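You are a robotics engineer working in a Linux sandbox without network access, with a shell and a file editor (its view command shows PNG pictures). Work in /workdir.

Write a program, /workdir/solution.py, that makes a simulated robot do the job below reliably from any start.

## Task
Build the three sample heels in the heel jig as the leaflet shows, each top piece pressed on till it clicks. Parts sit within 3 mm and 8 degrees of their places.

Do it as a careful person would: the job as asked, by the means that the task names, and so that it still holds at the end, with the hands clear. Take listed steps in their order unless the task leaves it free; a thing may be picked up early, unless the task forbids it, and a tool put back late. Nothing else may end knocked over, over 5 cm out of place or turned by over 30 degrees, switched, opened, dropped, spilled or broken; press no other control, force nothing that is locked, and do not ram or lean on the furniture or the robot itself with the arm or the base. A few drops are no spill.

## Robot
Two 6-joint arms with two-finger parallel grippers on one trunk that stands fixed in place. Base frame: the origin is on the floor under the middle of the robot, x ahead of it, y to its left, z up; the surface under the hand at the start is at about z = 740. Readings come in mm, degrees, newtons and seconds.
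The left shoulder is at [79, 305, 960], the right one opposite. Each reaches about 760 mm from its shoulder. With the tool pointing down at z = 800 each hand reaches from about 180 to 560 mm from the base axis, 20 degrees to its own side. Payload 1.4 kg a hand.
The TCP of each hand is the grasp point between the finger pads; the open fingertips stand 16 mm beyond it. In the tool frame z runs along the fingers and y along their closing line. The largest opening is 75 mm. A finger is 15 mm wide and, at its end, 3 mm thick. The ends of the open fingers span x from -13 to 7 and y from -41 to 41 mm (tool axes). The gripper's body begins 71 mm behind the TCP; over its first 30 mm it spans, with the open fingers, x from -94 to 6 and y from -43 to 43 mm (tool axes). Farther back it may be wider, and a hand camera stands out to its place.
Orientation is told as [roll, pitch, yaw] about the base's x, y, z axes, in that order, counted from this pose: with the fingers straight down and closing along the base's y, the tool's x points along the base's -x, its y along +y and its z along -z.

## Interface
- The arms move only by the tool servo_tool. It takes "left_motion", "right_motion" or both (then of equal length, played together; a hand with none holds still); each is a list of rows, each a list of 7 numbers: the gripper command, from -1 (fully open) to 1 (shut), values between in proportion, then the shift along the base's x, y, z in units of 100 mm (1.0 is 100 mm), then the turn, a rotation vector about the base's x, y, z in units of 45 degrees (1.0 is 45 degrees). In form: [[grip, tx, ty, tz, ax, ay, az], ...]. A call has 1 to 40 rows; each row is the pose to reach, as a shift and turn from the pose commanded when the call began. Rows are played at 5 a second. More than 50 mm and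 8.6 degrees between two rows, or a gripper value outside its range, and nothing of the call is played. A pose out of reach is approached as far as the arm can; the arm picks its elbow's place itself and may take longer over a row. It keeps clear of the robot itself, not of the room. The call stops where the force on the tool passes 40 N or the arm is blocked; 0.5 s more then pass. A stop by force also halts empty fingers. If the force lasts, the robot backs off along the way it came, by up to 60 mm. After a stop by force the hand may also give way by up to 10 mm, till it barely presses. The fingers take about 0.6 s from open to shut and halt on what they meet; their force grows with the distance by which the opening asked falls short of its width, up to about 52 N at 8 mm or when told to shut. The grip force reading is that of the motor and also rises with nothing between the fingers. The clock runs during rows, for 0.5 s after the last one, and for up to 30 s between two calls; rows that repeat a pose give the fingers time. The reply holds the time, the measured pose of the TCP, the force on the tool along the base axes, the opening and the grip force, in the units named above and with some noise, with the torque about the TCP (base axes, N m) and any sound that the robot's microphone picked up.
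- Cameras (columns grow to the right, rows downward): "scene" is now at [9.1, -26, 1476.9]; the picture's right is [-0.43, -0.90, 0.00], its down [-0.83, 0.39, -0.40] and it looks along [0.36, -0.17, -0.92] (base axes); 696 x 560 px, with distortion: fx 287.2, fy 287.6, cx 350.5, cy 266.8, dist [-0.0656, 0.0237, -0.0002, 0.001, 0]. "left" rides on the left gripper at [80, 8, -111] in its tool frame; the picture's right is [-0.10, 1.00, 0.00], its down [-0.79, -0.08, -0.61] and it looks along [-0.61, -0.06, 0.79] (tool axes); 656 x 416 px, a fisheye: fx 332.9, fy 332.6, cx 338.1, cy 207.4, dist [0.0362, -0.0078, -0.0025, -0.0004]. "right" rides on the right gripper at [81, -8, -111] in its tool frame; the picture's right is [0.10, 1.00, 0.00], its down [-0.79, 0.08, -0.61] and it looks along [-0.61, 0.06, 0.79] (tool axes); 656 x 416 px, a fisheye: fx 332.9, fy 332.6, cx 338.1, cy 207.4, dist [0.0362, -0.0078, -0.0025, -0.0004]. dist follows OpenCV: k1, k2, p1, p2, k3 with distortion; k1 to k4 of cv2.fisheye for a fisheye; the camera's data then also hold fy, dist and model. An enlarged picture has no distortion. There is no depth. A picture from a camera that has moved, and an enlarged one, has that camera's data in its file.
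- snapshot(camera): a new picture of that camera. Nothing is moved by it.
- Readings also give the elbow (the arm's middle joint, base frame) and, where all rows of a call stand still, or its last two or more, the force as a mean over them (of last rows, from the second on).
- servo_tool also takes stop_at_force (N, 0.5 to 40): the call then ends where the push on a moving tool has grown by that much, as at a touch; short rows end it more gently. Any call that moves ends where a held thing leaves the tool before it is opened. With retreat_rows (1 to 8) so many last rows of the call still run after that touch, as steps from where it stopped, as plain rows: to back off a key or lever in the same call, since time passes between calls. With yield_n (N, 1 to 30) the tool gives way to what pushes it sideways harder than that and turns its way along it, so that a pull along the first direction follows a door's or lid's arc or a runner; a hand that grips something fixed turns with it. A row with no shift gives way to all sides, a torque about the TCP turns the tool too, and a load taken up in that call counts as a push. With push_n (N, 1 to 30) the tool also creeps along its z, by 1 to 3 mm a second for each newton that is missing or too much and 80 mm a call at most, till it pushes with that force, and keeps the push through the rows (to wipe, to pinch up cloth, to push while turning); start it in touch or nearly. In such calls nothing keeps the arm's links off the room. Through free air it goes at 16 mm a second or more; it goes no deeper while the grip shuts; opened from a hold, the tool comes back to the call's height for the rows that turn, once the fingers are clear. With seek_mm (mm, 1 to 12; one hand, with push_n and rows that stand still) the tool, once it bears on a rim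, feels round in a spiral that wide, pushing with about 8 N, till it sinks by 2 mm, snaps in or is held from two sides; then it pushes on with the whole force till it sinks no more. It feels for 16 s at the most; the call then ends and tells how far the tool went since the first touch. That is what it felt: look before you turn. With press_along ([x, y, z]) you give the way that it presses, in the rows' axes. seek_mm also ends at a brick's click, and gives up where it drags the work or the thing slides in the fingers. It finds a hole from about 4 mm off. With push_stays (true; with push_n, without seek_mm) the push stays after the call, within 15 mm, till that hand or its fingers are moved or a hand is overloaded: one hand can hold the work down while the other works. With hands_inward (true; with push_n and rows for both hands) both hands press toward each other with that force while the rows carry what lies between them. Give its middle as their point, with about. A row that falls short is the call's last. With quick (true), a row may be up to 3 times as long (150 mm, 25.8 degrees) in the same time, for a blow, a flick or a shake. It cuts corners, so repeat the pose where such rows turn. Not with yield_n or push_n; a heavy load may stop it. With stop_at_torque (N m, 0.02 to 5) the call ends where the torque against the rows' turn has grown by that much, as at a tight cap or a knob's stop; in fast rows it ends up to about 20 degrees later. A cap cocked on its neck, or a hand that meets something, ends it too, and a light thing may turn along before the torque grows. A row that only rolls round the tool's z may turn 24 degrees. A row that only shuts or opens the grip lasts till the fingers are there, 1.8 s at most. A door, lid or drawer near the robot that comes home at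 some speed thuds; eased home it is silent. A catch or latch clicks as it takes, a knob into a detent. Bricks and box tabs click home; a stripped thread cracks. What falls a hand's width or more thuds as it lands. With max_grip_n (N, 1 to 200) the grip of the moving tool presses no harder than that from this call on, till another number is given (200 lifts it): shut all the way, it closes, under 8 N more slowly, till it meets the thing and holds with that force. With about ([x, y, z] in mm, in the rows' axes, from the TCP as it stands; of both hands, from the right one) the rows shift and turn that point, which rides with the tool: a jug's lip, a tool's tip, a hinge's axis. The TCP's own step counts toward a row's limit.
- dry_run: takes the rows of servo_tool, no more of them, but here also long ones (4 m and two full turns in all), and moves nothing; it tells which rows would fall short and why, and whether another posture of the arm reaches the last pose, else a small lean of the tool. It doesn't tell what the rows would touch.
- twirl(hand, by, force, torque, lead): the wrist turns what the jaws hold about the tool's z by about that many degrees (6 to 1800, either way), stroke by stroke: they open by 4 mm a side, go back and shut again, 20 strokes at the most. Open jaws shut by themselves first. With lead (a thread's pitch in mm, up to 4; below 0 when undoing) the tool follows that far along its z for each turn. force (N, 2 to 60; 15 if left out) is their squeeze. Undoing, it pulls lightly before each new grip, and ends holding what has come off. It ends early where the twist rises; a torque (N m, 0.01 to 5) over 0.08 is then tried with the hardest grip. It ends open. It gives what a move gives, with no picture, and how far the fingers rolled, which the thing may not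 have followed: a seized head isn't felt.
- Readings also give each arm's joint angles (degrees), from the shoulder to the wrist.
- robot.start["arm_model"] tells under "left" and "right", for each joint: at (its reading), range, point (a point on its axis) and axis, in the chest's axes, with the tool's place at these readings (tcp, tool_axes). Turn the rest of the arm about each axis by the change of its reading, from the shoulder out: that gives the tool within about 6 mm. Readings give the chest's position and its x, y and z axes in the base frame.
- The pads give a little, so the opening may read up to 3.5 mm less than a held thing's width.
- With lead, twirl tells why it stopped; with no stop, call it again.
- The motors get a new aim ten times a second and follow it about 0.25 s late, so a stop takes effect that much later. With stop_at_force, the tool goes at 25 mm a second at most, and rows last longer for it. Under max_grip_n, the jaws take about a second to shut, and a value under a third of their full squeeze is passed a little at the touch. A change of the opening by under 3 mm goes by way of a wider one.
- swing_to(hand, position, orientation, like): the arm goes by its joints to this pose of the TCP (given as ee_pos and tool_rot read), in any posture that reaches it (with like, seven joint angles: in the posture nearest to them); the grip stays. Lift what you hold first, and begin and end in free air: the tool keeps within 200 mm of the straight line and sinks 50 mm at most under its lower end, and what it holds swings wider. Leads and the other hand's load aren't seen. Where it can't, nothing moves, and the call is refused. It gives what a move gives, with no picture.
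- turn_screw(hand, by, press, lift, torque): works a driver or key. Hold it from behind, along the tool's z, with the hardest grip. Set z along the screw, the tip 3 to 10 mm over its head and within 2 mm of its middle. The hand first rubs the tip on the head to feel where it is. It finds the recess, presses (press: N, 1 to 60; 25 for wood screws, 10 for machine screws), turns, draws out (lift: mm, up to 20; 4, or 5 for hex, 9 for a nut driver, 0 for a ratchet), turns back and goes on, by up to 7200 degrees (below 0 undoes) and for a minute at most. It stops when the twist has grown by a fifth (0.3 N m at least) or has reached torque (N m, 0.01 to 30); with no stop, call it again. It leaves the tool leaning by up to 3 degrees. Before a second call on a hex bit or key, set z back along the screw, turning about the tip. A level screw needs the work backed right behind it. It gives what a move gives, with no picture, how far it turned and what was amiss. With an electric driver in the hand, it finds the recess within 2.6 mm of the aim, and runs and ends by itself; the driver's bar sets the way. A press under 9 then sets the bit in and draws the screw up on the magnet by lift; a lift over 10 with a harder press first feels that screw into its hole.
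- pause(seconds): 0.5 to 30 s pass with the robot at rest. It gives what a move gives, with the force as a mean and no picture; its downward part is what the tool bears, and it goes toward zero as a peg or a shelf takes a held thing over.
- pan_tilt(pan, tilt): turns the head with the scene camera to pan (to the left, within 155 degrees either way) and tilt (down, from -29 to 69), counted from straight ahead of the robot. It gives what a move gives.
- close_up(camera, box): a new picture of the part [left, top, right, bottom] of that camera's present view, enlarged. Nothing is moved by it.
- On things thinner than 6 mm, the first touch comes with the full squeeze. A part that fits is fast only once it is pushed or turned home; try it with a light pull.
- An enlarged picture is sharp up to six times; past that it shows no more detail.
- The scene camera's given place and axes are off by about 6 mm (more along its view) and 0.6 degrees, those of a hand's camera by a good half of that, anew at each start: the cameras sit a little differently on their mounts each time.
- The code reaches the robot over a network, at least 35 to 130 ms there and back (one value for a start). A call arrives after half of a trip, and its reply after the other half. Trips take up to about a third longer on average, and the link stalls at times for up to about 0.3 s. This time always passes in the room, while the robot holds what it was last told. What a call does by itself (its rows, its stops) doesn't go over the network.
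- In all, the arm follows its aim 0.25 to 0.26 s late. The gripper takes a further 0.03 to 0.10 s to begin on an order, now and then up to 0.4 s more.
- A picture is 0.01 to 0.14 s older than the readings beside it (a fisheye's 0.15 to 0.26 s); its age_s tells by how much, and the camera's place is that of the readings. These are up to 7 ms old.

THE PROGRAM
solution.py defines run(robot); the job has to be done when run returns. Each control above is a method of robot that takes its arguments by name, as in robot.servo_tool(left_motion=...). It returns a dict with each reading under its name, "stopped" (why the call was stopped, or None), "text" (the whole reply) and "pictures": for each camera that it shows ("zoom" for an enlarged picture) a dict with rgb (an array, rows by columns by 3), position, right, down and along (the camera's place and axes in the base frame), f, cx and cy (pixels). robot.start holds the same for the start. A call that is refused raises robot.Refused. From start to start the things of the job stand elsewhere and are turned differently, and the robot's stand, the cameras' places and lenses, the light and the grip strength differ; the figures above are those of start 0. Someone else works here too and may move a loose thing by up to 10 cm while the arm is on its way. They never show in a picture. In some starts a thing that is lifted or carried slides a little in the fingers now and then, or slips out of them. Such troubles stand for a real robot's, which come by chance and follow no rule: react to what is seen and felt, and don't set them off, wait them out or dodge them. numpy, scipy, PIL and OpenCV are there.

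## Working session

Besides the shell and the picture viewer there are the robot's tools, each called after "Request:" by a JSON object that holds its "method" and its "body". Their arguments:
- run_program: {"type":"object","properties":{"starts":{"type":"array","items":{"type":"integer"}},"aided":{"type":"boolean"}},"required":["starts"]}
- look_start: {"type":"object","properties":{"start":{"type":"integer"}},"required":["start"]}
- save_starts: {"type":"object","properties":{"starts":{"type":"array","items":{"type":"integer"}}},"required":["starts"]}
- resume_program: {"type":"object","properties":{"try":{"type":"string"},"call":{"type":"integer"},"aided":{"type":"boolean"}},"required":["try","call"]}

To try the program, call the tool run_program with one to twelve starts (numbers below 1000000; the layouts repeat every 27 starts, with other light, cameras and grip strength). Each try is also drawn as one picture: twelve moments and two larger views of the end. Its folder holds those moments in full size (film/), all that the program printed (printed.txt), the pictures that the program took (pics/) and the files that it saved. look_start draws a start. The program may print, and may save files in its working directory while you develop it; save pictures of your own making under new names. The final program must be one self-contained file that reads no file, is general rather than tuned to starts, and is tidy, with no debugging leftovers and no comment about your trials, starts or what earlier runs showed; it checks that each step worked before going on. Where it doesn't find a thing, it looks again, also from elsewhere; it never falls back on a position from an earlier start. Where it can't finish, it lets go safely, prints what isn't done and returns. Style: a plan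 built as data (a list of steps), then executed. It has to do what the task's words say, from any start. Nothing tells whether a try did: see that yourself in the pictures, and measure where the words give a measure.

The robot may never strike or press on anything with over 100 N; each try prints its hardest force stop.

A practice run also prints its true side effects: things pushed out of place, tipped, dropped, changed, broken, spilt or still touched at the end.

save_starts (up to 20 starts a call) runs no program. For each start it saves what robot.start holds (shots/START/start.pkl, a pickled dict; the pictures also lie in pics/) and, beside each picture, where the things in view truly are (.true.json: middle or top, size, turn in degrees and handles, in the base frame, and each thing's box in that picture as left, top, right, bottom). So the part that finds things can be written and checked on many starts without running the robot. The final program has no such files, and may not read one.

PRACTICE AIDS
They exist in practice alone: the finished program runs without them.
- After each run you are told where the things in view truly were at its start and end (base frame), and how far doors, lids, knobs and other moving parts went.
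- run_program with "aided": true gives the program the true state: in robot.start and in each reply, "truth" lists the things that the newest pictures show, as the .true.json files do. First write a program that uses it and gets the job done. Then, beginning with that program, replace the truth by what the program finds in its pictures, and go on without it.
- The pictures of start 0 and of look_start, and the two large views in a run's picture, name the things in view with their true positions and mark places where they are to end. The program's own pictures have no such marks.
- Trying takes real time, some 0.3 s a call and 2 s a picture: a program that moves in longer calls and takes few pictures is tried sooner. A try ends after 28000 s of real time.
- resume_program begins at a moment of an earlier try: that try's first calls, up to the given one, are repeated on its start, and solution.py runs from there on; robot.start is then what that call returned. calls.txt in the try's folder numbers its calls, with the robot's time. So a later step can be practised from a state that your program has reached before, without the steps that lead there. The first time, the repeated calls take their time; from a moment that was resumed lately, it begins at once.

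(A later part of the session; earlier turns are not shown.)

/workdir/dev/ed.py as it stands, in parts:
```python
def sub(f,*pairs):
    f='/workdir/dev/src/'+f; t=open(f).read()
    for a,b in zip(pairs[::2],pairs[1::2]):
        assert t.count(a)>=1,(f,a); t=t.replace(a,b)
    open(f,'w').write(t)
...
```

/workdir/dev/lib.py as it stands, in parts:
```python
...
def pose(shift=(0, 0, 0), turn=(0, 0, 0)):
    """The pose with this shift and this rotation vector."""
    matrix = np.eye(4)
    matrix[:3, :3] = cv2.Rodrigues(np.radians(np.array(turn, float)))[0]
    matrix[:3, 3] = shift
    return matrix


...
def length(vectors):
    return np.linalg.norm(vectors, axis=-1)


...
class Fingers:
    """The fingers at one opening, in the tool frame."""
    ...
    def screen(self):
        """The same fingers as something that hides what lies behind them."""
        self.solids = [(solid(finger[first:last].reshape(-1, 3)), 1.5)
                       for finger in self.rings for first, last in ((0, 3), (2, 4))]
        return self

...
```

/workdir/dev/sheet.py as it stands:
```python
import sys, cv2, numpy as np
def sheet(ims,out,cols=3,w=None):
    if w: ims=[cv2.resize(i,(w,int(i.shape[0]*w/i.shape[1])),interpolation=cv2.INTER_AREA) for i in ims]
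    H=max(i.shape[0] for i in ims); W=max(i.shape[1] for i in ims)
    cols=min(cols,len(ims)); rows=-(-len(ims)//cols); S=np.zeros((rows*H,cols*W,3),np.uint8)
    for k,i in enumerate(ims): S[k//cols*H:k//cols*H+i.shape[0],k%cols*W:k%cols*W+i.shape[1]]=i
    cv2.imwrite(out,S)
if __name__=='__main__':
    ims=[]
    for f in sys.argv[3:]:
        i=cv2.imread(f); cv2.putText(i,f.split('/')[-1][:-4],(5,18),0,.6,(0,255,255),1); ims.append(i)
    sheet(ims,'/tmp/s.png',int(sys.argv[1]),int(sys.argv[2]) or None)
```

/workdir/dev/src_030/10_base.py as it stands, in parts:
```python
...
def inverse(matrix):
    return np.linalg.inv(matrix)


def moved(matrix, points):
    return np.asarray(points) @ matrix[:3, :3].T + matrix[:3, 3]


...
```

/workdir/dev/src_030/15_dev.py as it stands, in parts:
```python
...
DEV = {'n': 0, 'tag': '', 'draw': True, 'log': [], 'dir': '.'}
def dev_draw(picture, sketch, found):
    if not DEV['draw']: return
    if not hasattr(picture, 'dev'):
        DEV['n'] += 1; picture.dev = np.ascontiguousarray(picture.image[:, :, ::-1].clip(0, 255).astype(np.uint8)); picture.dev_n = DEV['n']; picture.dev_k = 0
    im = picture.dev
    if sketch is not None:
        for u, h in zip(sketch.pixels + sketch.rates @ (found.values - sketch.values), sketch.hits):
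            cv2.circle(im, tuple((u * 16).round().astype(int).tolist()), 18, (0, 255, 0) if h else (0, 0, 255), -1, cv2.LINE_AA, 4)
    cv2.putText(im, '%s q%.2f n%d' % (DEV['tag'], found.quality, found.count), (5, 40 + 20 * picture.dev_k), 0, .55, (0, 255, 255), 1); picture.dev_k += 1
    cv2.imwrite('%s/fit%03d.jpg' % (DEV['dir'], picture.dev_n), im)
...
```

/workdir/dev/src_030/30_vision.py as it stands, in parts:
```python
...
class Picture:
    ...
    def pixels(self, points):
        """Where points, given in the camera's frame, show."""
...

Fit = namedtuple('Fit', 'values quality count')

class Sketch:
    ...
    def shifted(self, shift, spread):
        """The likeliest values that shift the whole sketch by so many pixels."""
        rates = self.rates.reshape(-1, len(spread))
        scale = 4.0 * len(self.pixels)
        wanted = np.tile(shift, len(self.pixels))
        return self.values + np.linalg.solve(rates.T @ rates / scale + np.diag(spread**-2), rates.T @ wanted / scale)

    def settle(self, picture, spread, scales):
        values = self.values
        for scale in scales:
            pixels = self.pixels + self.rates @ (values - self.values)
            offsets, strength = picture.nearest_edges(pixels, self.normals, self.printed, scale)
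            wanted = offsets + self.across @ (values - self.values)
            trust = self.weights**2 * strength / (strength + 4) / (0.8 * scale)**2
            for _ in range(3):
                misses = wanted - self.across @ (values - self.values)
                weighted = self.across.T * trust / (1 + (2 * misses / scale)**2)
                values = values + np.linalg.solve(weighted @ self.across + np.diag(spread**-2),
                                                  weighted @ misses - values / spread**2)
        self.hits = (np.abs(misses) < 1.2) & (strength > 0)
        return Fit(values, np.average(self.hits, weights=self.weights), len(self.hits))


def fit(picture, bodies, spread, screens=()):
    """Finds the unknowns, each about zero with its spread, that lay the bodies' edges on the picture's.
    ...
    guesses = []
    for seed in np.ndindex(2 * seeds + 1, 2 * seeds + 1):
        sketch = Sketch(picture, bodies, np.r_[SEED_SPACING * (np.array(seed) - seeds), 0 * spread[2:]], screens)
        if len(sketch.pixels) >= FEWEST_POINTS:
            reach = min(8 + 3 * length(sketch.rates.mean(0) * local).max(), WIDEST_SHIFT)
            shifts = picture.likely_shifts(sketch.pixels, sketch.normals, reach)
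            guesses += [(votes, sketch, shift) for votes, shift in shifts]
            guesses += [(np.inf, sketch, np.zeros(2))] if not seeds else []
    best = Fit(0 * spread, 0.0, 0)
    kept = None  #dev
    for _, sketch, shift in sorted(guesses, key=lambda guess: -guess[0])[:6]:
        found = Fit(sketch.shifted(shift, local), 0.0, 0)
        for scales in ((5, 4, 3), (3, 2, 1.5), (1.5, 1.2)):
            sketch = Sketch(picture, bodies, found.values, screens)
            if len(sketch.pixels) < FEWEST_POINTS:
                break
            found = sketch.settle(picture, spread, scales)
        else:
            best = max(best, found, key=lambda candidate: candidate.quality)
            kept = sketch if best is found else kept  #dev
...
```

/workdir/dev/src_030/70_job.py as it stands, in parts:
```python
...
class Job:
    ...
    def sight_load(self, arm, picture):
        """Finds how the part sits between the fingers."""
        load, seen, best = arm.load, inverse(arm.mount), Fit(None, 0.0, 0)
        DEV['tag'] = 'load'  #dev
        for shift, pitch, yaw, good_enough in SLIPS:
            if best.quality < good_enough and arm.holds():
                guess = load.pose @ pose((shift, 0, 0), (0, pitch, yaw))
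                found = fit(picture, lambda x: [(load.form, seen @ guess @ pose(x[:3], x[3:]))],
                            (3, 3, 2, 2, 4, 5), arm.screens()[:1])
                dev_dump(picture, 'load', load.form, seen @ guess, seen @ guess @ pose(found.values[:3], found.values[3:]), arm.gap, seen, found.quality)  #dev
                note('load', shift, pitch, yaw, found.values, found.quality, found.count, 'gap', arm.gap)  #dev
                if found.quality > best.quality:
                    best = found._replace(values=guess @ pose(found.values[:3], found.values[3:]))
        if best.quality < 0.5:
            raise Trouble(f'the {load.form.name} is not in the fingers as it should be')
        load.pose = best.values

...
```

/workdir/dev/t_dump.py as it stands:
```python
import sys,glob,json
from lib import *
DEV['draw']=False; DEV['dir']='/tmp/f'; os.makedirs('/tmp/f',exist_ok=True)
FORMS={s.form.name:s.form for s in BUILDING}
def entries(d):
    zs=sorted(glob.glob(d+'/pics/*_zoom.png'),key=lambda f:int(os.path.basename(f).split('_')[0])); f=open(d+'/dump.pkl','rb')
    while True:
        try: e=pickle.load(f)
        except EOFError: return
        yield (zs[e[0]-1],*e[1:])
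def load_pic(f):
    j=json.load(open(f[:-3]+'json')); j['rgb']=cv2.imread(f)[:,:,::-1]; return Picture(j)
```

```bash
cd /workdir/dev; grep -n "top piece" ../runs/030_start29/notes.txt | head -5; sed -n '/STEP cap/,$p' ../runs/030_start29/notes.txt | grep -vE "  move|  press|  grip|  stack" | cut -c1-170 | head -150
```

```text
9:[9] part black top piece [ 315.75 -435.34] -151.29 0.88
12:[9] part orange top piece [432.81 167.99] -141.83 0.84
13:[9] part grey top piece [ 404.46 -271.43] -153.00 0.84
121:[32] part black top piece [ 315.76 -435.33] -151.25 0.89
124:[32] part orange top piece [432.82 168.  ] -141.81 0.85
```

```bash
cd /workdir/dev; sed -n '/STEP  cap/,$p' ../runs/030_start29/notes.txt | grep -vE "  move|  press|  grip|  stack" | cut -c1-150 | head -150
```

```text
[146] == STEP  cap LOW black top piece right 180.00 10.00 [ 315.76 -435.35] [310. 105.] 26.20 t 847.80
[147] sight black top piece [ 0.85 22.47  1.4   0.38 -0.11  0.11 -0.01] 1.00 97
[148] sight black top piece [ 1.33  2.37  1.45  0.21 -0.08  0.02 -0.01] 1.00 99
[148]  DOWN [-2.86  2.53 -0.53]
[149] load 0 0 0 [-0.61  0.   -0.44 -1.01  0.22 -1.28] 0.97 74 gap 44.00
[149]  PUT [309.9  105.56 742.98] 5 2.31
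[149] == STEP  cap LOW black top piece left 0.00 18.00 [309.9  105.56] False 1.20 t 817.40
[150] sight black top piece [-8.41 11.36 -1.89  1.18 -0.27  0.   -0.28] 1.00 97
[151] sight black top piece [ 0.08 -0.32  0.2   0.07  0.14 -0.01  0.05] 1.00 97
[151]  DOWN [ 1.02 -0.94  0.53]
[152] load 0 0 0 [ 0.9  -0.1   0.78  0.06 -0.02  0.06] 1.00 75 gap 44.00
[152] pocket LOW [ 7.65 -8.09 -3.28 -0.04 -0.03 -0.25 -0.05  0.27 -0.21  0.79] 0.90 379
[152]  TIPS 0.88 [3.88 0.08 2.7 ]
[153] load 0 0 0 [-0.02  0.02  0.05  0.04 -0.   -0.02] 1.00 75 gap 44.00
[153] pocket LOW [ 0.39  0.15 -0.33  0.06 -0.05  0.05  0.17  0.1   0.14 -0.21] 0.92 307
[153]  OFF [-1.02 -0.95 -0.08] [0.22 0.23 0.88]
[154] load 0 0 0 [-0.01 -0.01  0.02 -0.02  0.01 -0.01] 0.99 75 gap 44.00
[154] pocket LOW [ 0.77  1.52  0.17  0.01 -0.03  0.25  0.15  0.08  0.21 -0.81] 0.84 272
[154]  IN 0 [-0.    1.13 -1.41] [0.96 0.08 1.72] wish [0. 0.]
[154]   TEXT ['heard: snap'] 'snap'
[155] load 0 0 0 [-1.59  0.23  1.06 -0.23  0.31 -0.6 ] 0.93 77 gap 44.00
[155] load 3 0 0 [-4.57  0.23  1.04 -0.23  0.29 -0.6 ] 0.93 77 gap 44.00
[155] load -3 0 0 [ 1.39  0.23  1.08 -0.22  0.32 -0.6 ] 0.96 77 gap 44.00
[155] pocket LOW [ 0.56 -0.1  -0.02 -0.06 -0.21  0.09  0.28  0.43  0.47 -0.19] 0.86 256
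[155]  IN 0 [-1.51  0.1  -5.22] [0.52 0.22 0.53] wish [0. 0.]
[155] == STEP  cap MEDIUM grey top piece right 180.00 10.00 [ 404.46 -271.42] [ 310. -165.] 25.13 t 882.80
[156] sight grey top piece [-2.14 -3.71  2.15 -0.01 -0.09 -0.19  0.14] 0.94 95
[157] sight grey top piece [ 0.35 -0.72  0.48 -0.1   0.03 -0.02  0.07] 0.88 96
[157]  DOWN [1.52 0.53 0.52]
[158] load 0 0 0 [-0.26 -0.14  0.06 -0.15  0.24  0.04] 1.00 70 gap 40.50
[158]  PUT [ 309.35 -164.91  737.85] 5 1.54
[158] == STEP  cap MEDIUM grey top piece right 0.00 10.00 [ 309.35 -164.91] False 0.07 t 948.00
[159] sight grey top piece [ 3.48 -3.96 -0.09 -0.61 -0.21 -0.04  0.04] 0.96 91
[160] sight grey top piece [ 0.94 -1.76  1.51 -0.05  0.08  0.    0.03] 0.98 91
[160]  DOWN [-1.7 -1.9 -0. ]
[161] load 0 0 0 [-1.96 -0.13  0.19  0.72  0.32 -0.59] 0.85 69 gap 40.50
[161] load 3 0 0 [-2.16 -0.14 -0.57  1.14  5.02 -0.28] 0.90 68 gap 40.50
[161] load -3 0 0 [ 1.   -0.13  0.23  0.7   0.37 -0.59] 0.88 69 gap 40.50
[161] pocket MEDIUM [ 2.11 -5.29 -2.32 -0.06  0.21 -0.22 -0.16  0.62 -0.33 -0.56] 0.89 400
[161]  TIPS 1.07 [0.55 0.11 2.79]
[162] load 0 0 0 [-0.41  0.01  0.38 -0.    0.28 -0.04] 0.87 69 gap 40.50
[162] load 3 0 0 [ 2.26 -0.09 -3.08  1.31  1.38  1.26] 0.89 65 gap 40.50
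[162] load -3 0 0 [ 0.2   0.02  0.43 -0.37 -4.9  -0.31] 1.00 69 gap 40.50
[162] pocket MEDIUM [ 0.46 -0.98 -2.69  0.26 -0.02  0.29 -0.12  0.64 -0.74  0.19] 0.84 336
[162]  OFF [-3.47  0.53 -2.47] [-0.53 -4.37 -0.92]
[163] load 0 0 0 [ 0.    0.02  0.   -0.   -0.03 -0.01] 1.00 69 gap 40.50
[163] pocket MEDIUM [-1.33  2.63  2.03 -0.34 -0.39  0.19  0.22  0.17 -0.42  0.88] 0.80 351
[163]  OFF [-1.71  1.32  0.88] [-0.32 -0.67 -0.42]
[164] load 0 0 0 [ 0.26  0.02 -0.24 -0.11 -0.18 -0.18] 1.00 70 gap 40.50
[164] pocket MEDIUM [ 0.19 -0.92  1.    0.08  0.2  -0.02  0.06  0.44 -0.56  0.48] 0.83 309
[164]  IN 0 [ 0.08  0.51 -4.37] [-1.32 -0.4  -0.28] wish [0. 0.]
[164]  IN 0 [ 0.08  0.51 -4.37] [-1.32 -0.4  -0.28] wish [0. 0.]
[164]   TEXT ['heard: snap'] 'snap'
[164] == STEP  cap HIGH orange top piece left 180.00 10.00 [432.83 168.  ] [310. 105.] 25.00 t 920.70
[165] sight orange top piece [ 1.01  2.   -0.19 -0.22  0.21 -0.13  0.12] 1.00 93
[166] sight orange top piece [-0.84 -1.28  0.23 -0.06 -0.01 -0.02  0.13] 1.00 96
[166]  DOWN [-0.93  0.91 -0.42]
[167] load 0 0 0 [-0.28  0.03 -0.05 -0.37  0.04 -0.25] 0.99 71 gap 36.70
[167]  PUT [310.42 104.86 740.56] 5 0.51
[167] == STEP  cap HIGH orange top piece right 0.00 10.00 [310.42 104.86] False 0.00 t 992.30
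[168] sight orange top piece [ 0.42 -5.36 -3.77 -0.38  0.66  0.04 -0.46] 1.00 87
[169] sight orange top piece [ 1.42 -1.52 -0.31 -0.11  0.02 -0.03  0.14] 1.00 87
[169]  DOWN [ 0.12 -1.37 -0.64]
[170] load 0 0 0 [-1.31 -0.11 -0.18 -0.17  0.23 -0.21] 0.90 63 gap 37.00
[170] load 3 0 0 [-0.28  0.31 -2.41 -0.73  4.55 -0.6 ] 0.95 62 gap 37.00
[170] load -3 0 0 [ 1.65 -0.11 -0.14 -0.18  0.28 -0.21] 0.91 63 gap 37.00
[170] pocket HIGH [-0.7   0.51 -1.51  0.    0.01  0.08  0.03 -0.16 -0.9   0.29] 0.83 494
[170]  TIPS 2.02 [-2.55 -0.4   3.81]
[171] load 0 0 0 [ 1.48  0.2  -1.36 -0.6  -1.35 -0.7 ] 0.98 59 gap 37.00
[171] pocket HIGH [ 0.73 -1.65 -1.75  0.06  0.03 -0.25 -0.1  -0.24 -1.21  0.76] 0.81 444
[171]  OFF [ 0.52  1.28 -2.38] [-0.35 -0.96 -1.26]
[172] load 0 0 0 [ 0.2   0.03 -0.18 -0.13 -0.2  -0.02] 0.98 59 gap 37.00
[172] pocket HIGH [-0.34  1.56  2.03 -0.21 -0.11  0.14 -0.24 -0.21 -0.88  0.13] 0.84 458
[172]  OFF [-0.8  -0.09 -0.46] [-0.51 -0.26  0.37]
[173] load 0 0 0 [ 0.04  0.11 -0.05 -0.39 -0.   -0.32] 0.96 59 gap 37.00
[173] pocket HIGH [ 0.17 -0.8   0.39 -0.11  0.02 -0.07  0.23 -0.59 -0.7   0.41] 0.90 410
[173]  IN 0 [ 1.5  -1.07 -4.44] [-1.54  0.18 -0.43] wish [0. 0.]
[173]  IN 0 [ 1.5  -1.07 -4.44] [-1.54  0.18 -0.43] wish [0. 0.]
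[173] !! NO CLICK
[174] load 0 0 0 [ 0.25 -0.01 -0.22  0.23  0.02  0.21] 0.96 59 gap 37.00
[174] pocket HIGH [ 0.02 -0.37  0.49  0.01 -0.07 -0.01  0.22 -0.67 -0.71  0.74] 0.92 348
[174]  IN 1 [-2.95 -2.65 -5.05] [-1.41  1.06 -0.16] wish [0. 0.]
[174]  IN 1 [-2.95 -2.65 -5.05] [-1.41  1.06 -0.16] wish [0. 0.]
[175] load 0 0 0 [-0.07 -0.06  0.06  0.2   0.06  0.15] 0.96 59 gap 37.00
[175] pocket HIGH [-0.2   0.22 -0.43  0.22  0.14  0.08 -0.12 -0.86  0.37  0.45] 0.85 376
[175]  IN 2 [ 0.87  0.32 -4.06] [-0.02  0.56  0.56] wish [0. 0.]
[175]  IN 2 [ 0.87  0.32 -4.06] [-0.02  0.56  0.56] wish [0. 0.]
[175] !! NO CLICK
[176] load 0 0 0 [-0.03 -0.01  0.03 -0.    0.19 -0.02] 0.96 59 gap 37.00
[176] pocket HIGH [ 0.22  0.3   0.09 -0.01 -0.02  0.02 -0.03 -1.14 -0.81  0.39] 0.90 374
[176]  IN 3 [ 1.33  1.61 -4.11] [0.11 0.52 0.97] wish [0. 0.]
[176]  IN 3 [ 1.33  1.61 -4.11] [0.11 0.52 0.97] wish [0. 0.]
[176] !! NO CLICK
[177] load 0 0 0 [ 0.18  0.05 -0.16 -0.15  0.1  -0.06] 0.96 59 gap 37.00
[177] pocket HIGH [ 0.22 -0.78  0.32 -0.02  0.02 -0.08  0.03 -1.18 -0.81  0.48] 0.89 360
[177]  IN 4 [-0.58 -1.07 -4.5 ] [-0.55  0.61  1.05] wish [0. 0.]
[177]  IN 4 [-0.58 -1.07 -4.5 ] [-0.55  0.61  1.05] wish [0. 0.]
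[177] !! NO CLICK
[178] load 0 0 0 [-0.06 -0.02  0.06  0.15  0.16  0.04] 0.92 58 gap 37.00
[178] load 3 0 0 [-2.84  0.03 -0.14  0.06  0.01 -0.01] 0.92 58 gap 37.00
[178] load -3 0 0 [-3.07 -0.92  3.78  1.49 -2.68  1.11] 1.00 63 gap 37.00
[178] pocket HIGH [ 0.01  0.26 -0.44  0.1   0.06  0.06 -0.24 -0.95  0.5   0.48] 0.81 364
[178]  IN 5 [-3.76 -1.01 -0.02] [ 1.87 -2.6   2.88] wish [0. 0.]
[178]  IN 5 [-3.76 -1.01 -0.02] [ 1.87 -2.6   2.88] wish [0. 0.]
[179] load 0 0 0 [-0.26 -0.    0.27 -0.05  0.36  0.08] 0.93 63 gap 37.00
[179] load 3 0 0 [-3.22 -0.    0.23 -0.04  0.31  0.07] 0.90 63 gap 37.00
[179] load -3 0 0 [ 2.7  -0.01  0.31 -0.06  0.4   0.08] 0.93 63 gap 37.00
[179] pocket HIGH [ 1.05 -1.98  0.39  0.03 -0.06 -0.28  0.2  -1.1  -0.61 -0.31] 0.84 458
[179]  TIPS 0.40 [1.92 0.09 1.65]
[180] load 0 0 0 [ 0.17 -0.   -0.19 -0.   -0.31  0.  ] 1.00 63 gap 37.00
[180] pocket HIGH [-2.77  0.97  0.67 -0.15 -0.65  0.34  0.31  2.2   0.08  0.24] 0.84 419
[180]  OFF [-6.32 -1.04 -0.35] [ 0.03 -0.56 -0.61]
[181] load 0 0 0 [-0.1  -0.    0.1   0.03  0.12 -0.01] 0.96 63 gap 37.00
[181] load 3 0 0 [-3.08 -0.    0.08  0.03  0.09 -0.01] 0.96 63 gap 37.00
[181] load -3 0 0 [ 2.83 -0.01  0.18  0.01  0.22 -0.01] 0.93 63 gap 37.00
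[181] pocket HIGH [ 1.65  1.55  0.05  0.13  0.71  0.01 -0.39 -0.76 -0.72  0.49] 0.85 469
[181]  OFF [5.58 2.72 0.64] [-0.03  0.78 -0.03]
[182] load 0 0 0 [ 0.12  0.   -0.12 -0.   -0.16  0.01] 1.00 63 gap 37.00
[182] pocket HIGH [-2.6  -2.29 -1.78 -0.18 -0.57 -0.09  0.22  2.11  0.08  0.31] 0.86 428
[182]  OFF [-4.52 -1.51 -1.14] [-0.04 -1.    0.22]
[183] load 0 0 0 [-0.06  0.01  0.05  0.03  0.06  0.05] 1.00 63 gap 37.00
[183] pocket HIGH [ 3.1   0.57  2.05  0.1   0.61 -0.1  -0.2  -0.82 -0.19  0.2 ] 0.85 428
[183]  IN 6 [ 5.15  0.59 -0.13] [-0.03 -0.59  0.17] wish [0. 0.]
[183]  IN 6 [ 5.15  0.59 -0.13] [-0.03 -0.59  0.17] wish [0. 0.]
[184] load 0 0 0 [-0.01 -0.02 -0.   -0.    0.01 -0.  ] 1.00 63 gap 37.00
[184] pocket HIGH [-0.11  0.55  0.41  0.07  0.04  0.07 -0.22 -0.69 -0.18  0.01] 0.81 405
[184]  IN 7 [ 0.79  1.17 -0.1 ] [0.27 0.55 0.47] wish [0. 0.]
[184]  IN 7 [ 0.79  1.17 -0.1 ] [0.27 0.55 0.47] wish [0. 0.]
[185] load 0 0 0 [ 0.02  0.02 -0.02  0.02  0.    0.  ] 1.00 63 gap 37.00
[185] pocket HIGH [-0.04 -0.3  -0.34  0.03  0.01  0.    0.02 -0.64 -0.37  0.4 ] 0.84 411
[185]  IN 8 [-0.12  0.32 -4.45] [0.02 0.93 0.01] wish [0. 0.]
[185]  IN 8 [-0.12  0.32 -4.45] [0.02 0.93 0.01] wish [0. 0.]
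[185]   TEXT ['heard: snap'] 'snap'
```

```bash
cd /workdir/dev; cat > t_show.py <<'E'
from t_dump import *
out=[]
for a in sys.argv[1:]:
    d,n=a.split(':'); d='../runs/'+d
    for f,k,tag,nm,prior,P,gap,seen,q in entries(d):
        if k==int(n):
            p=load_pic(f); form=FORMS[nm]
            px=p.pixels(moved(P,form.corners)); lo=np.maximum(px.min(0)-25,0).astype(int); hi=(px.max(0)+25).astype(int)
            im=cv2.imread(f)[lo[1]:hi[1],lo[0]:hi[0]]; s=640/max(im.shape[1],1); im=cv2.resize(im,None,fx=s,fy=s,interpolation=cv2.INTER_CUBIC)
            o=np.zeros((520,640,3),np.uint8); o[:min(520,im.shape[0]),:im.shape[1]]=im[:520,:640]; out.append(o); print(a,nm,inverse(P)[:3,3]); break
while len(out)%2: out.append(0*out[0])
cv2.imwrite('/tmp/s.png',np.vstack([np.hstack(out[i:i+2]) for i in range(0,len(out),2)]))
E
python3 t_show.py 030_start29:170 030_start29:161 030_start29:152 030_start29:166
```

```text
030_start29:170 orange top piece [-94.38  -7.56 109.26]
030_start29:161 grey top piece [-95.04  -8.93 107.12]
030_start29:152 black top piece [-112.29    6.75   96.62]
030_start29:166 orange top piece [103.44  -8.4  127.2 ]
```

View /tmp/s.png

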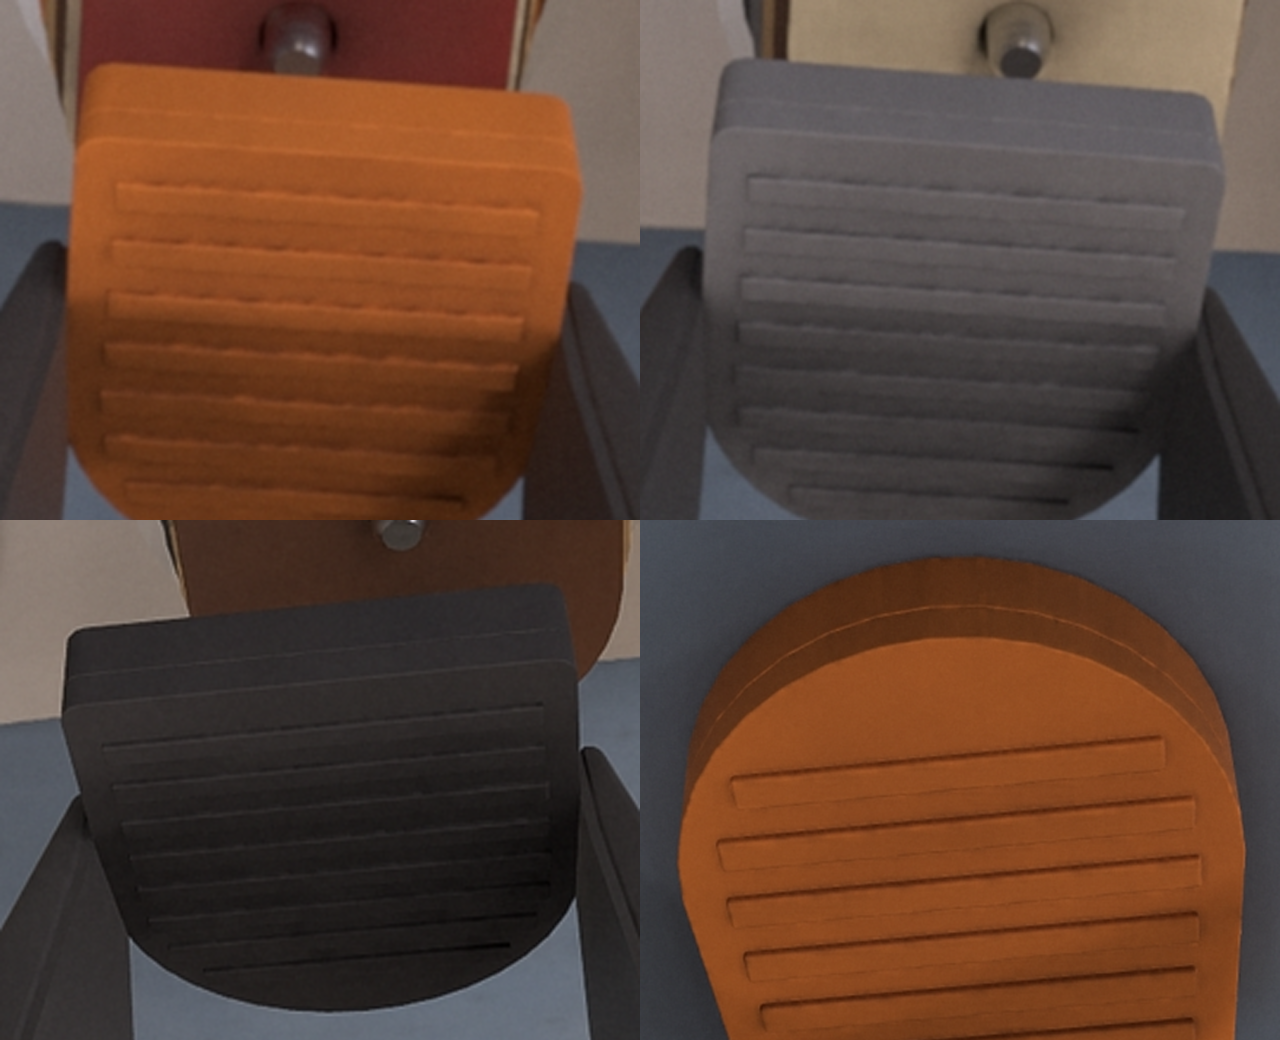

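```bash
cd /workdir/dev; grep -n "count" src/*.py | grep -v "#dev" | grep -n "found\|best\|Fit" ; python3 - <<'E'
from ed import *
sub('30_vision.py',
"Fit = namedtuple('Fit', 'values quality count')",
"# Quality is the share of the model's points that lie on edges; in the merit, faint edges count for less.\nFit = namedtuple('Fit', 'values quality merit', defaults=(0.0, 0.0))",
"""        self.hits = (np.abs(misses) < 1.2) & (strength > 0)
        return Fit(values, np.average(self.hits, weights=self.weights), len(self.hits))""",
"""        hits = (np.abs(misses) < 1.2) & (strength > 0)
        self.hits = hits  #dev
        return Fit(values, *np.average([hits, hits * strength / (strength + 4)], 1, self.weights))""",
"best = Fit(0 * spread, 0.0, 0)","best = Fit(0 * spread)",
"found = Fit(sketch.shifted(shift, local), 0.0, 0)","found = Fit(sketch.shifted(shift, local))")
sub('70_job.py',"found.count","found.merit","Fit(None, 0.0, 0)","Fit(None)")
sub('15_dev.py',"q%.2f n%d' % (DEV['tag'], found.quality, found.count)","q%.2f m%.2f' % (DEV['tag'], found.quality, found.merit)")
E
python3 build.py; cat > t_merit.py <<'E'
from t_dump import *
import lib
kind=sys.argv[1]; bad=0; tot=0; G=[]
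for d in sys.argv[2:]:
    last=None; seenn=set()
    for f,n,tag,nm,prior,P,gap,seen,q in entries(d):
        if tag!='load' or kind not in nm or n in seenn: continue
        seenn.add(n)
        form=FORMS[nm]; p=load_pic(f); scr=[(Fingers(gap).screen(),seen)]; C=[]
        for sx,sz in product((-5,-2.5,0,2.5,5),(-2.5,0,2.5)):
            g=P@pose((sx,0,sz)); r=fit(p,lambda x:[(form,g@pose(x[:3],x[3:]))],(3,3,2,2,4,5),scr)
            e=inverse(P)@g@pose(r.values[:3],r.values[3:])
            if r.quality>0.6: C.append((r.quality,r.merit,e))
        if not C: print('none',d,n); continue
        bq=max(C,key=lambda c:c[0]); bm=max(C,key=lambda c:c[1]); tot+=1
        far=[c for c in C if length((inverse(bm[2])@c[2])[:3,3])>1.5]
        if far:
            a=max(far,key=lambda c:c[1]); G.append((bm[1]-a[1],bm[0]-max(c[0] for c in far)))
            if bm[1]-a[1]<0.04 or length(bm[2][:3,3])>1.5 or bm[0]<=max(c[0] for c in far): print(d[-11:],n,nm,'best q%.2f m%.2f'%bm[:2],bm[2][:3,3],'| rival q%.2f m%.2f'%a[:2],a[2][:3,3])
G=np.array(G); print(tot,len(G),np.percentile(G,[0,5,25,50],axis=0).T)
E
time python3 t_merit.py top ../runs/030_start* ../runs/028_start*
```

```text
1:src/15_dev.py:11:    cv2.putText(im, '%s q%.2f n%d' % (DEV['tag'], found.quality, found.count), (5, 40 + 20 * picture.dev_k), 0, .55, (0, 255, 255), 1); picture.dev_k += 1
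7:src/30_vision.py:79:Fit = namedtuple('Fit', 'values quality count')
1659 lines
030_start28 141 grey top piece best q1.00 m0.83 [-0.18  0.02  0.16] | rival q0.97 m0.80 [-2.25  0.12  0.56]
030_start29 162 grey top piece best q1.00 m0.75 [-2.45  0.    0.1 ] | rival q0.88 m0.64 [ 6.35 -0.04 -4.  ]
030_start29 170 orange top piece best q0.93 m0.78 [-0.09 -0.01  0.1 ] | rival q0.95 m0.66 [ 4.17  0.44 -2.35]
030_start29 171 orange top piece best q1.00 m0.84 [-5.22 -0.74  3.02] | rival q0.98 m0.72 [ 0.17  0.04 -0.16]
030_start29 172 orange top piece best q1.00 m0.82 [-5.46 -0.81  3.27] | rival q0.98 m0.69 [ 0.06  0.02 -0.05]
030_start29 173 orange top piece best q0.97 m0.80 [-5.51 -0.95  3.33] | rival q0.98 m0.72 [-0.4  -0.1   0.38]
030_start29 174 orange top piece best q1.00 m0.83 [-5.95 -0.91  3.73] | rival q0.96 m0.71 [ 0.04  0.01 -0.04]
030_start29 175 orange top piece best q1.00 m0.84 [-5.65 -0.82  3.43] | rival q0.99 m0.71 [ 2.57  0.2  -0.56]
030_start29 176 orange top piece best q1.00 m0.83 [-5.83 -0.86  3.56] | rival q0.98 m0.71 [ 2.53  0.18 -0.5 ]
030_start29 177 orange top piece best q1.00 m0.83 [-5.84 -0.58  3.56] | rival q0.98 m0.72 [-0.38 -0.09  0.35]
030_start29 178 orange top piece best q1.00 m0.83 [-5.88 -0.86  3.56] | rival q0.94 m0.70 [-0.25 -0.03  0.23]
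030_start30 126 grey top piece best q1.00 m0.79 [-0.11 -0.    0.11] | rival q0.98 m0.77 [ 4.7  -0.14 -2.52]
030_start30 127 grey top piece best q0.97 m0.83 [-1.42 -0.3   1.49] | rival q0.91 m0.79 [-0.02 -0.    0.03]
030_start33 122 black top piece best q0.99 m0.81 [ 0.07  0.   -0.06] | rival q0.99 m0.79 [-1.91 -0.04  0.25]
030_start33 130 grey top piece best q1.00 m0.84 [-0.07 -0.01  0.07] | rival q1.00 m0.84 [-1.6  -0.07  0.33]
030_start33 137 orange top piece best q0.98 m0.83 [ 0.17 -0.   -0.04] | rival q1.00 m0.82 [-3.38  0.61  0.81]
028_start15 132 black top piece best q0.97 m0.74 [-0.12  0.01  0.08] | rival q0.94 m0.70 [-1.42  0.33  0.89]
028_start15 134 black top piece best q0.93 m0.70 [-1.59  0.35  1.01] | rival q0.86 m0.68 [-0.07  0.    0.05]
028_start16 135 grey top piece best q1.00 m0.80 [ 0.82 -0.03 -0.92] | rival q0.96 m0.77 [-2.34  0.06  1.3 ]
028_start16 138 grey top piece best q0.92 m0.81 [-5.09 -0.45  2.55] | rival q0.95 m0.79 [-1.01 -0.46  1.15]
028_start16 144 orange top piece best q0.98 m0.86 [-0.04 -0.    0.05] | rival q0.98 m0.75 [ 5.47  0.64 -3.77]
028_start31 147 black top piece best q0.98 m0.79 [ 0.06 -0.01 -0.05] | rival q0.99 m0.79 [-4.5   0.52  2.22]
028_start31 150 black top piece best q0.91 m0.78 [ 0.06 -0.01 -0.05] | rival q0.89 m0.75 [-1.56  0.38  1.38]
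028_start39 136 black top piece best q0.97 m0.75 [-0.02  0.    0.03] | rival q0.98 m0.71 [-1.59  0.06  0.34]
028_start42 154 orange top piece best q1.00 m0.86 [ 0.06  0.01 -0.06] | rival q0.98 m0.76 [-1.7  -0.21  0.66]
028_start43 137 black top piece best q0.93 m0.73 [-0.42 -0.1   0.34] | rival q0.96 m0.72 [ 1.12  0.27 -0.89]
186 138 [[ 0.    0.03  0.08  0.11]
 [-0.04 -0.01  0.03  0.08]]
real	1m6.634s
user	1m5.240s
sys	0m1.238s
```

```bash
cd /workdir/dev; (time python3 t_merit.py lift ../runs/030_start2* ../runs/030_start30 ../runs/028_start4* > /tmp/a.txt 2>&1 &  python3 t_merit.py seat ../runs/030_start* ../runs/028_start* > /tmp/b.txt 2>&1; wait); cat /tmp/a.txt /tmp/b.txt; cat t_pick.py
```

```text
030_start28 86 middling lift best q0.87 m0.73 [ 0.01  0.   -0.  ] | rival q0.88 m0.72 [-1.49 -0.28  0.4 ]
030_start28 87 middling lift best q0.89 m0.73 [-0.07 -0.    0.02] | rival q0.91 m0.72 [-2.23  0.15  0.59]
030_start28 105 small lift best q0.87 m0.73 [ 0.62 -0.11 -0.56] | rival q0.85 m0.70 [-1.54  0.43  1.44]
030_start30 69 middling lift best q0.79 m0.63 [ 0.87 -0.13 -0.03] | rival q0.74 m0.59 [-0.89 -0.01  0.04]
030_start30 79 middling lift best q0.79 m0.62 [-3.03 -0.99  3.58] | rival q0.72 m0.59 [-0.02 -0.    0.03]
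028_start42 78 middling lift best q0.73 m0.60 [-4.57  0.5   1.42] | rival q0.72 m0.59 [-0.98  0.37  1.1 ]
028_start42 79 middling lift best q0.73 m0.61 [-3.62  0.08  0.24] | rival q0.68 m0.56 [ 0.47 -0.16 -0.52]
028_start42 80 middling lift best q0.78 m0.63 [ 3.66 -0.06 -0.55] | rival q0.70 m0.60 [ 0.04 -0.   -0.06]
028_start42 90 middling lift best q0.71 m0.59 [ 0.04 -0.01 -0.04] | rival q0.71 m0.58 [-5.08  0.66  2.08]
028_start42 101 middling lift best q0.70 m0.55 [-6.49 -1.1   3.52] | rival q0.67 m0.55 [-0.04 -0.    0.04]
028_start43 51 large lift best q0.61 m0.41 [-1.25  0.25  3.03] | rival q0.60 m0.39 [-0.12 -0.17  5.94]
028_start43 59 large lift best q0.80 m0.61 [-1.3  -0.38  1.49] | rival q0.71 m0.57 [ 0.03  0.   -0.03]
028_start43 79 middling lift best q0.77 m0.63 [ 0.03 -0.   -0.02] | rival q0.75 m0.60 [-1.8  -0.13  1.53]
242 48 [[ 0.    0.01  0.04  0.09]
 [-0.02 -0.    0.04  0.1 ]]
030_start28 34 high heel seat best q0.86 m0.71 [ 0.03  0.01 -0.02] | rival q0.88 m0.71 [ 3.96  0.31 -1.22]
030_start30 28 medium heel seat best q0.77 m0.58 [-0.04 -0.01  0.05] | rival q0.71 m0.55 [ 1.17  0.19 -1.28]
030_start33 21 low heel seat best q0.88 m0.63 [-0.31  0.03  0.12] | rival q0.75 m0.59 [-1.98  0.08  0.39]
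030_start34 23 low heel seat best q0.74 m0.59 [ 0.54 -0.07 -0.51] | rival q0.68 m0.59 [-3.64  0.3   1.56]
030_start34 29 medium heel seat best q0.81 m0.63 [-0.02  0.    0.01] | rival q0.81 m0.61 [ 3.36 -0.25 -0.83]
028_start15 14 low heel seat best q0.86 m0.61 [ 1.17 -0.39 -1.84] | rival q0.76 m0.58 [ 0.  0. -0.]
028_start15 18 medium heel seat best q0.67 m0.54 [0. 0. 0.] | rival q0.65 m0.51 [-4.36 -0.06  2.55]
028_start15 44 high heel seat best q0.80 m0.60 [ 0.04  0.01 -0.04] | rival q0.77 m0.58 [ 1.53  0.05 -0.23]
028_start16 28 medium heel seat best q0.88 m0.66 [ 1.28  0.27 -0.87] | rival q0.84 m0.63 [-0.05 -0.01  0.03]
028_start31 20 low heel seat best q0.81 m0.62 [ 0.02 -0.   -0.02] | rival q0.74 m0.59 [-2.38  0.06  0.12]
028_start31 21 low heel seat best q0.82 m0.65 [-0. -0.  0.] | rival q0.75 m0.63 [-2.25  0.07  0.2 ]
028_start31 42 medium heel seat best q0.86 m0.65 [ 0.07  0.01 -0.06] | rival q0.82 m0.62 [ 1.31  0.05 -1.07]
028_start43 12 high heel seat best q0.83 m0.68 [ 0.05  0.   -0.02] | rival q0.85 m0.66 [ 2.02  0.12 -0.9 ]
028_start43 26 medium heel seat best q0.86 m0.63 [-2.61  0.01  0.17] | rival q0.85 m0.63 [ 0.47  0.05 -0.32]
028_start43 27 medium heel seat best q0.83 m0.60 [ 3.36 -0.09 -0.08] | rival q0.74 m0.50 [-0.08  0.    0.03]
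028_start43 28 medium heel seat best q0.86 m0.65 [ 0.21  0.04 -0.15] | rival q0.84 m0.62 [ 1.79  0.28 -1.18]
028_start43 35 high heel seat best q0.91 m0.70 [-1.1  -0.16  0.94] | rival q0.88 m0.67 [ 0.11  0.03 -0.09]
150 55 [[ 0.    0.01  0.04  0.08]
 [-0.02  0.    0.05  0.1 ]]
import re,glob,numpy as np
def nums(s): return [float(x) for x in re.findall(r'-?\d+\.?\d*(?:e-?\d+)?',s)]
n=0
for d in sorted(glob.glob('/workdir/runs/02[5-8]_start*')+glob.glob('/workdir/runs/03*_start*')):
    G={}
    for l in open(d+'/notes.txt'):
        if '== STEP' in l: st=' '.join(l.split()[3:7])
        if '] load' in l:
            v=nums(l); x=np.array(v[4:10]); x[0]+=v[1]; x[4]+=v[2]; x[5]+=v[3]; G.setdefault(int(v[0]),[]).append((v[10],x,st))
    for k,c in G.items():
        n+=1
        a=max(c,key=lambda e:e[0]); b=max(c,key=lambda e:e[0]-0.04*min(np.linalg.norm(e[1]/(3,2,1.5,2,3,4)),3))
        if np.linalg.norm(a[1][:3]-b[1][:3])>1:
            nx=G.get(k+1); nx=nx and max(nx,key=lambda e:e[0])
            print(d[-11:],k,a[2][:18],'old',a[0],a[1].round(1),'new',b[0],b[1].round(1),'next',nx and (nx[0],nx[1][[0,2,4]].round(1)))
print(n)
real	1m43.012s
user	1m39.948s
sys	0m1.696s
```

```bash
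cd /workdir/dev; python3 sheet.py 2 656 ../runs/028_start42/fit079.jpg ../runs/028_start42/fit101.jpg ../runs/030_start30/fit079.jpg ../runs/028_start43/fit027.jpg
```

```text
(no output)
```

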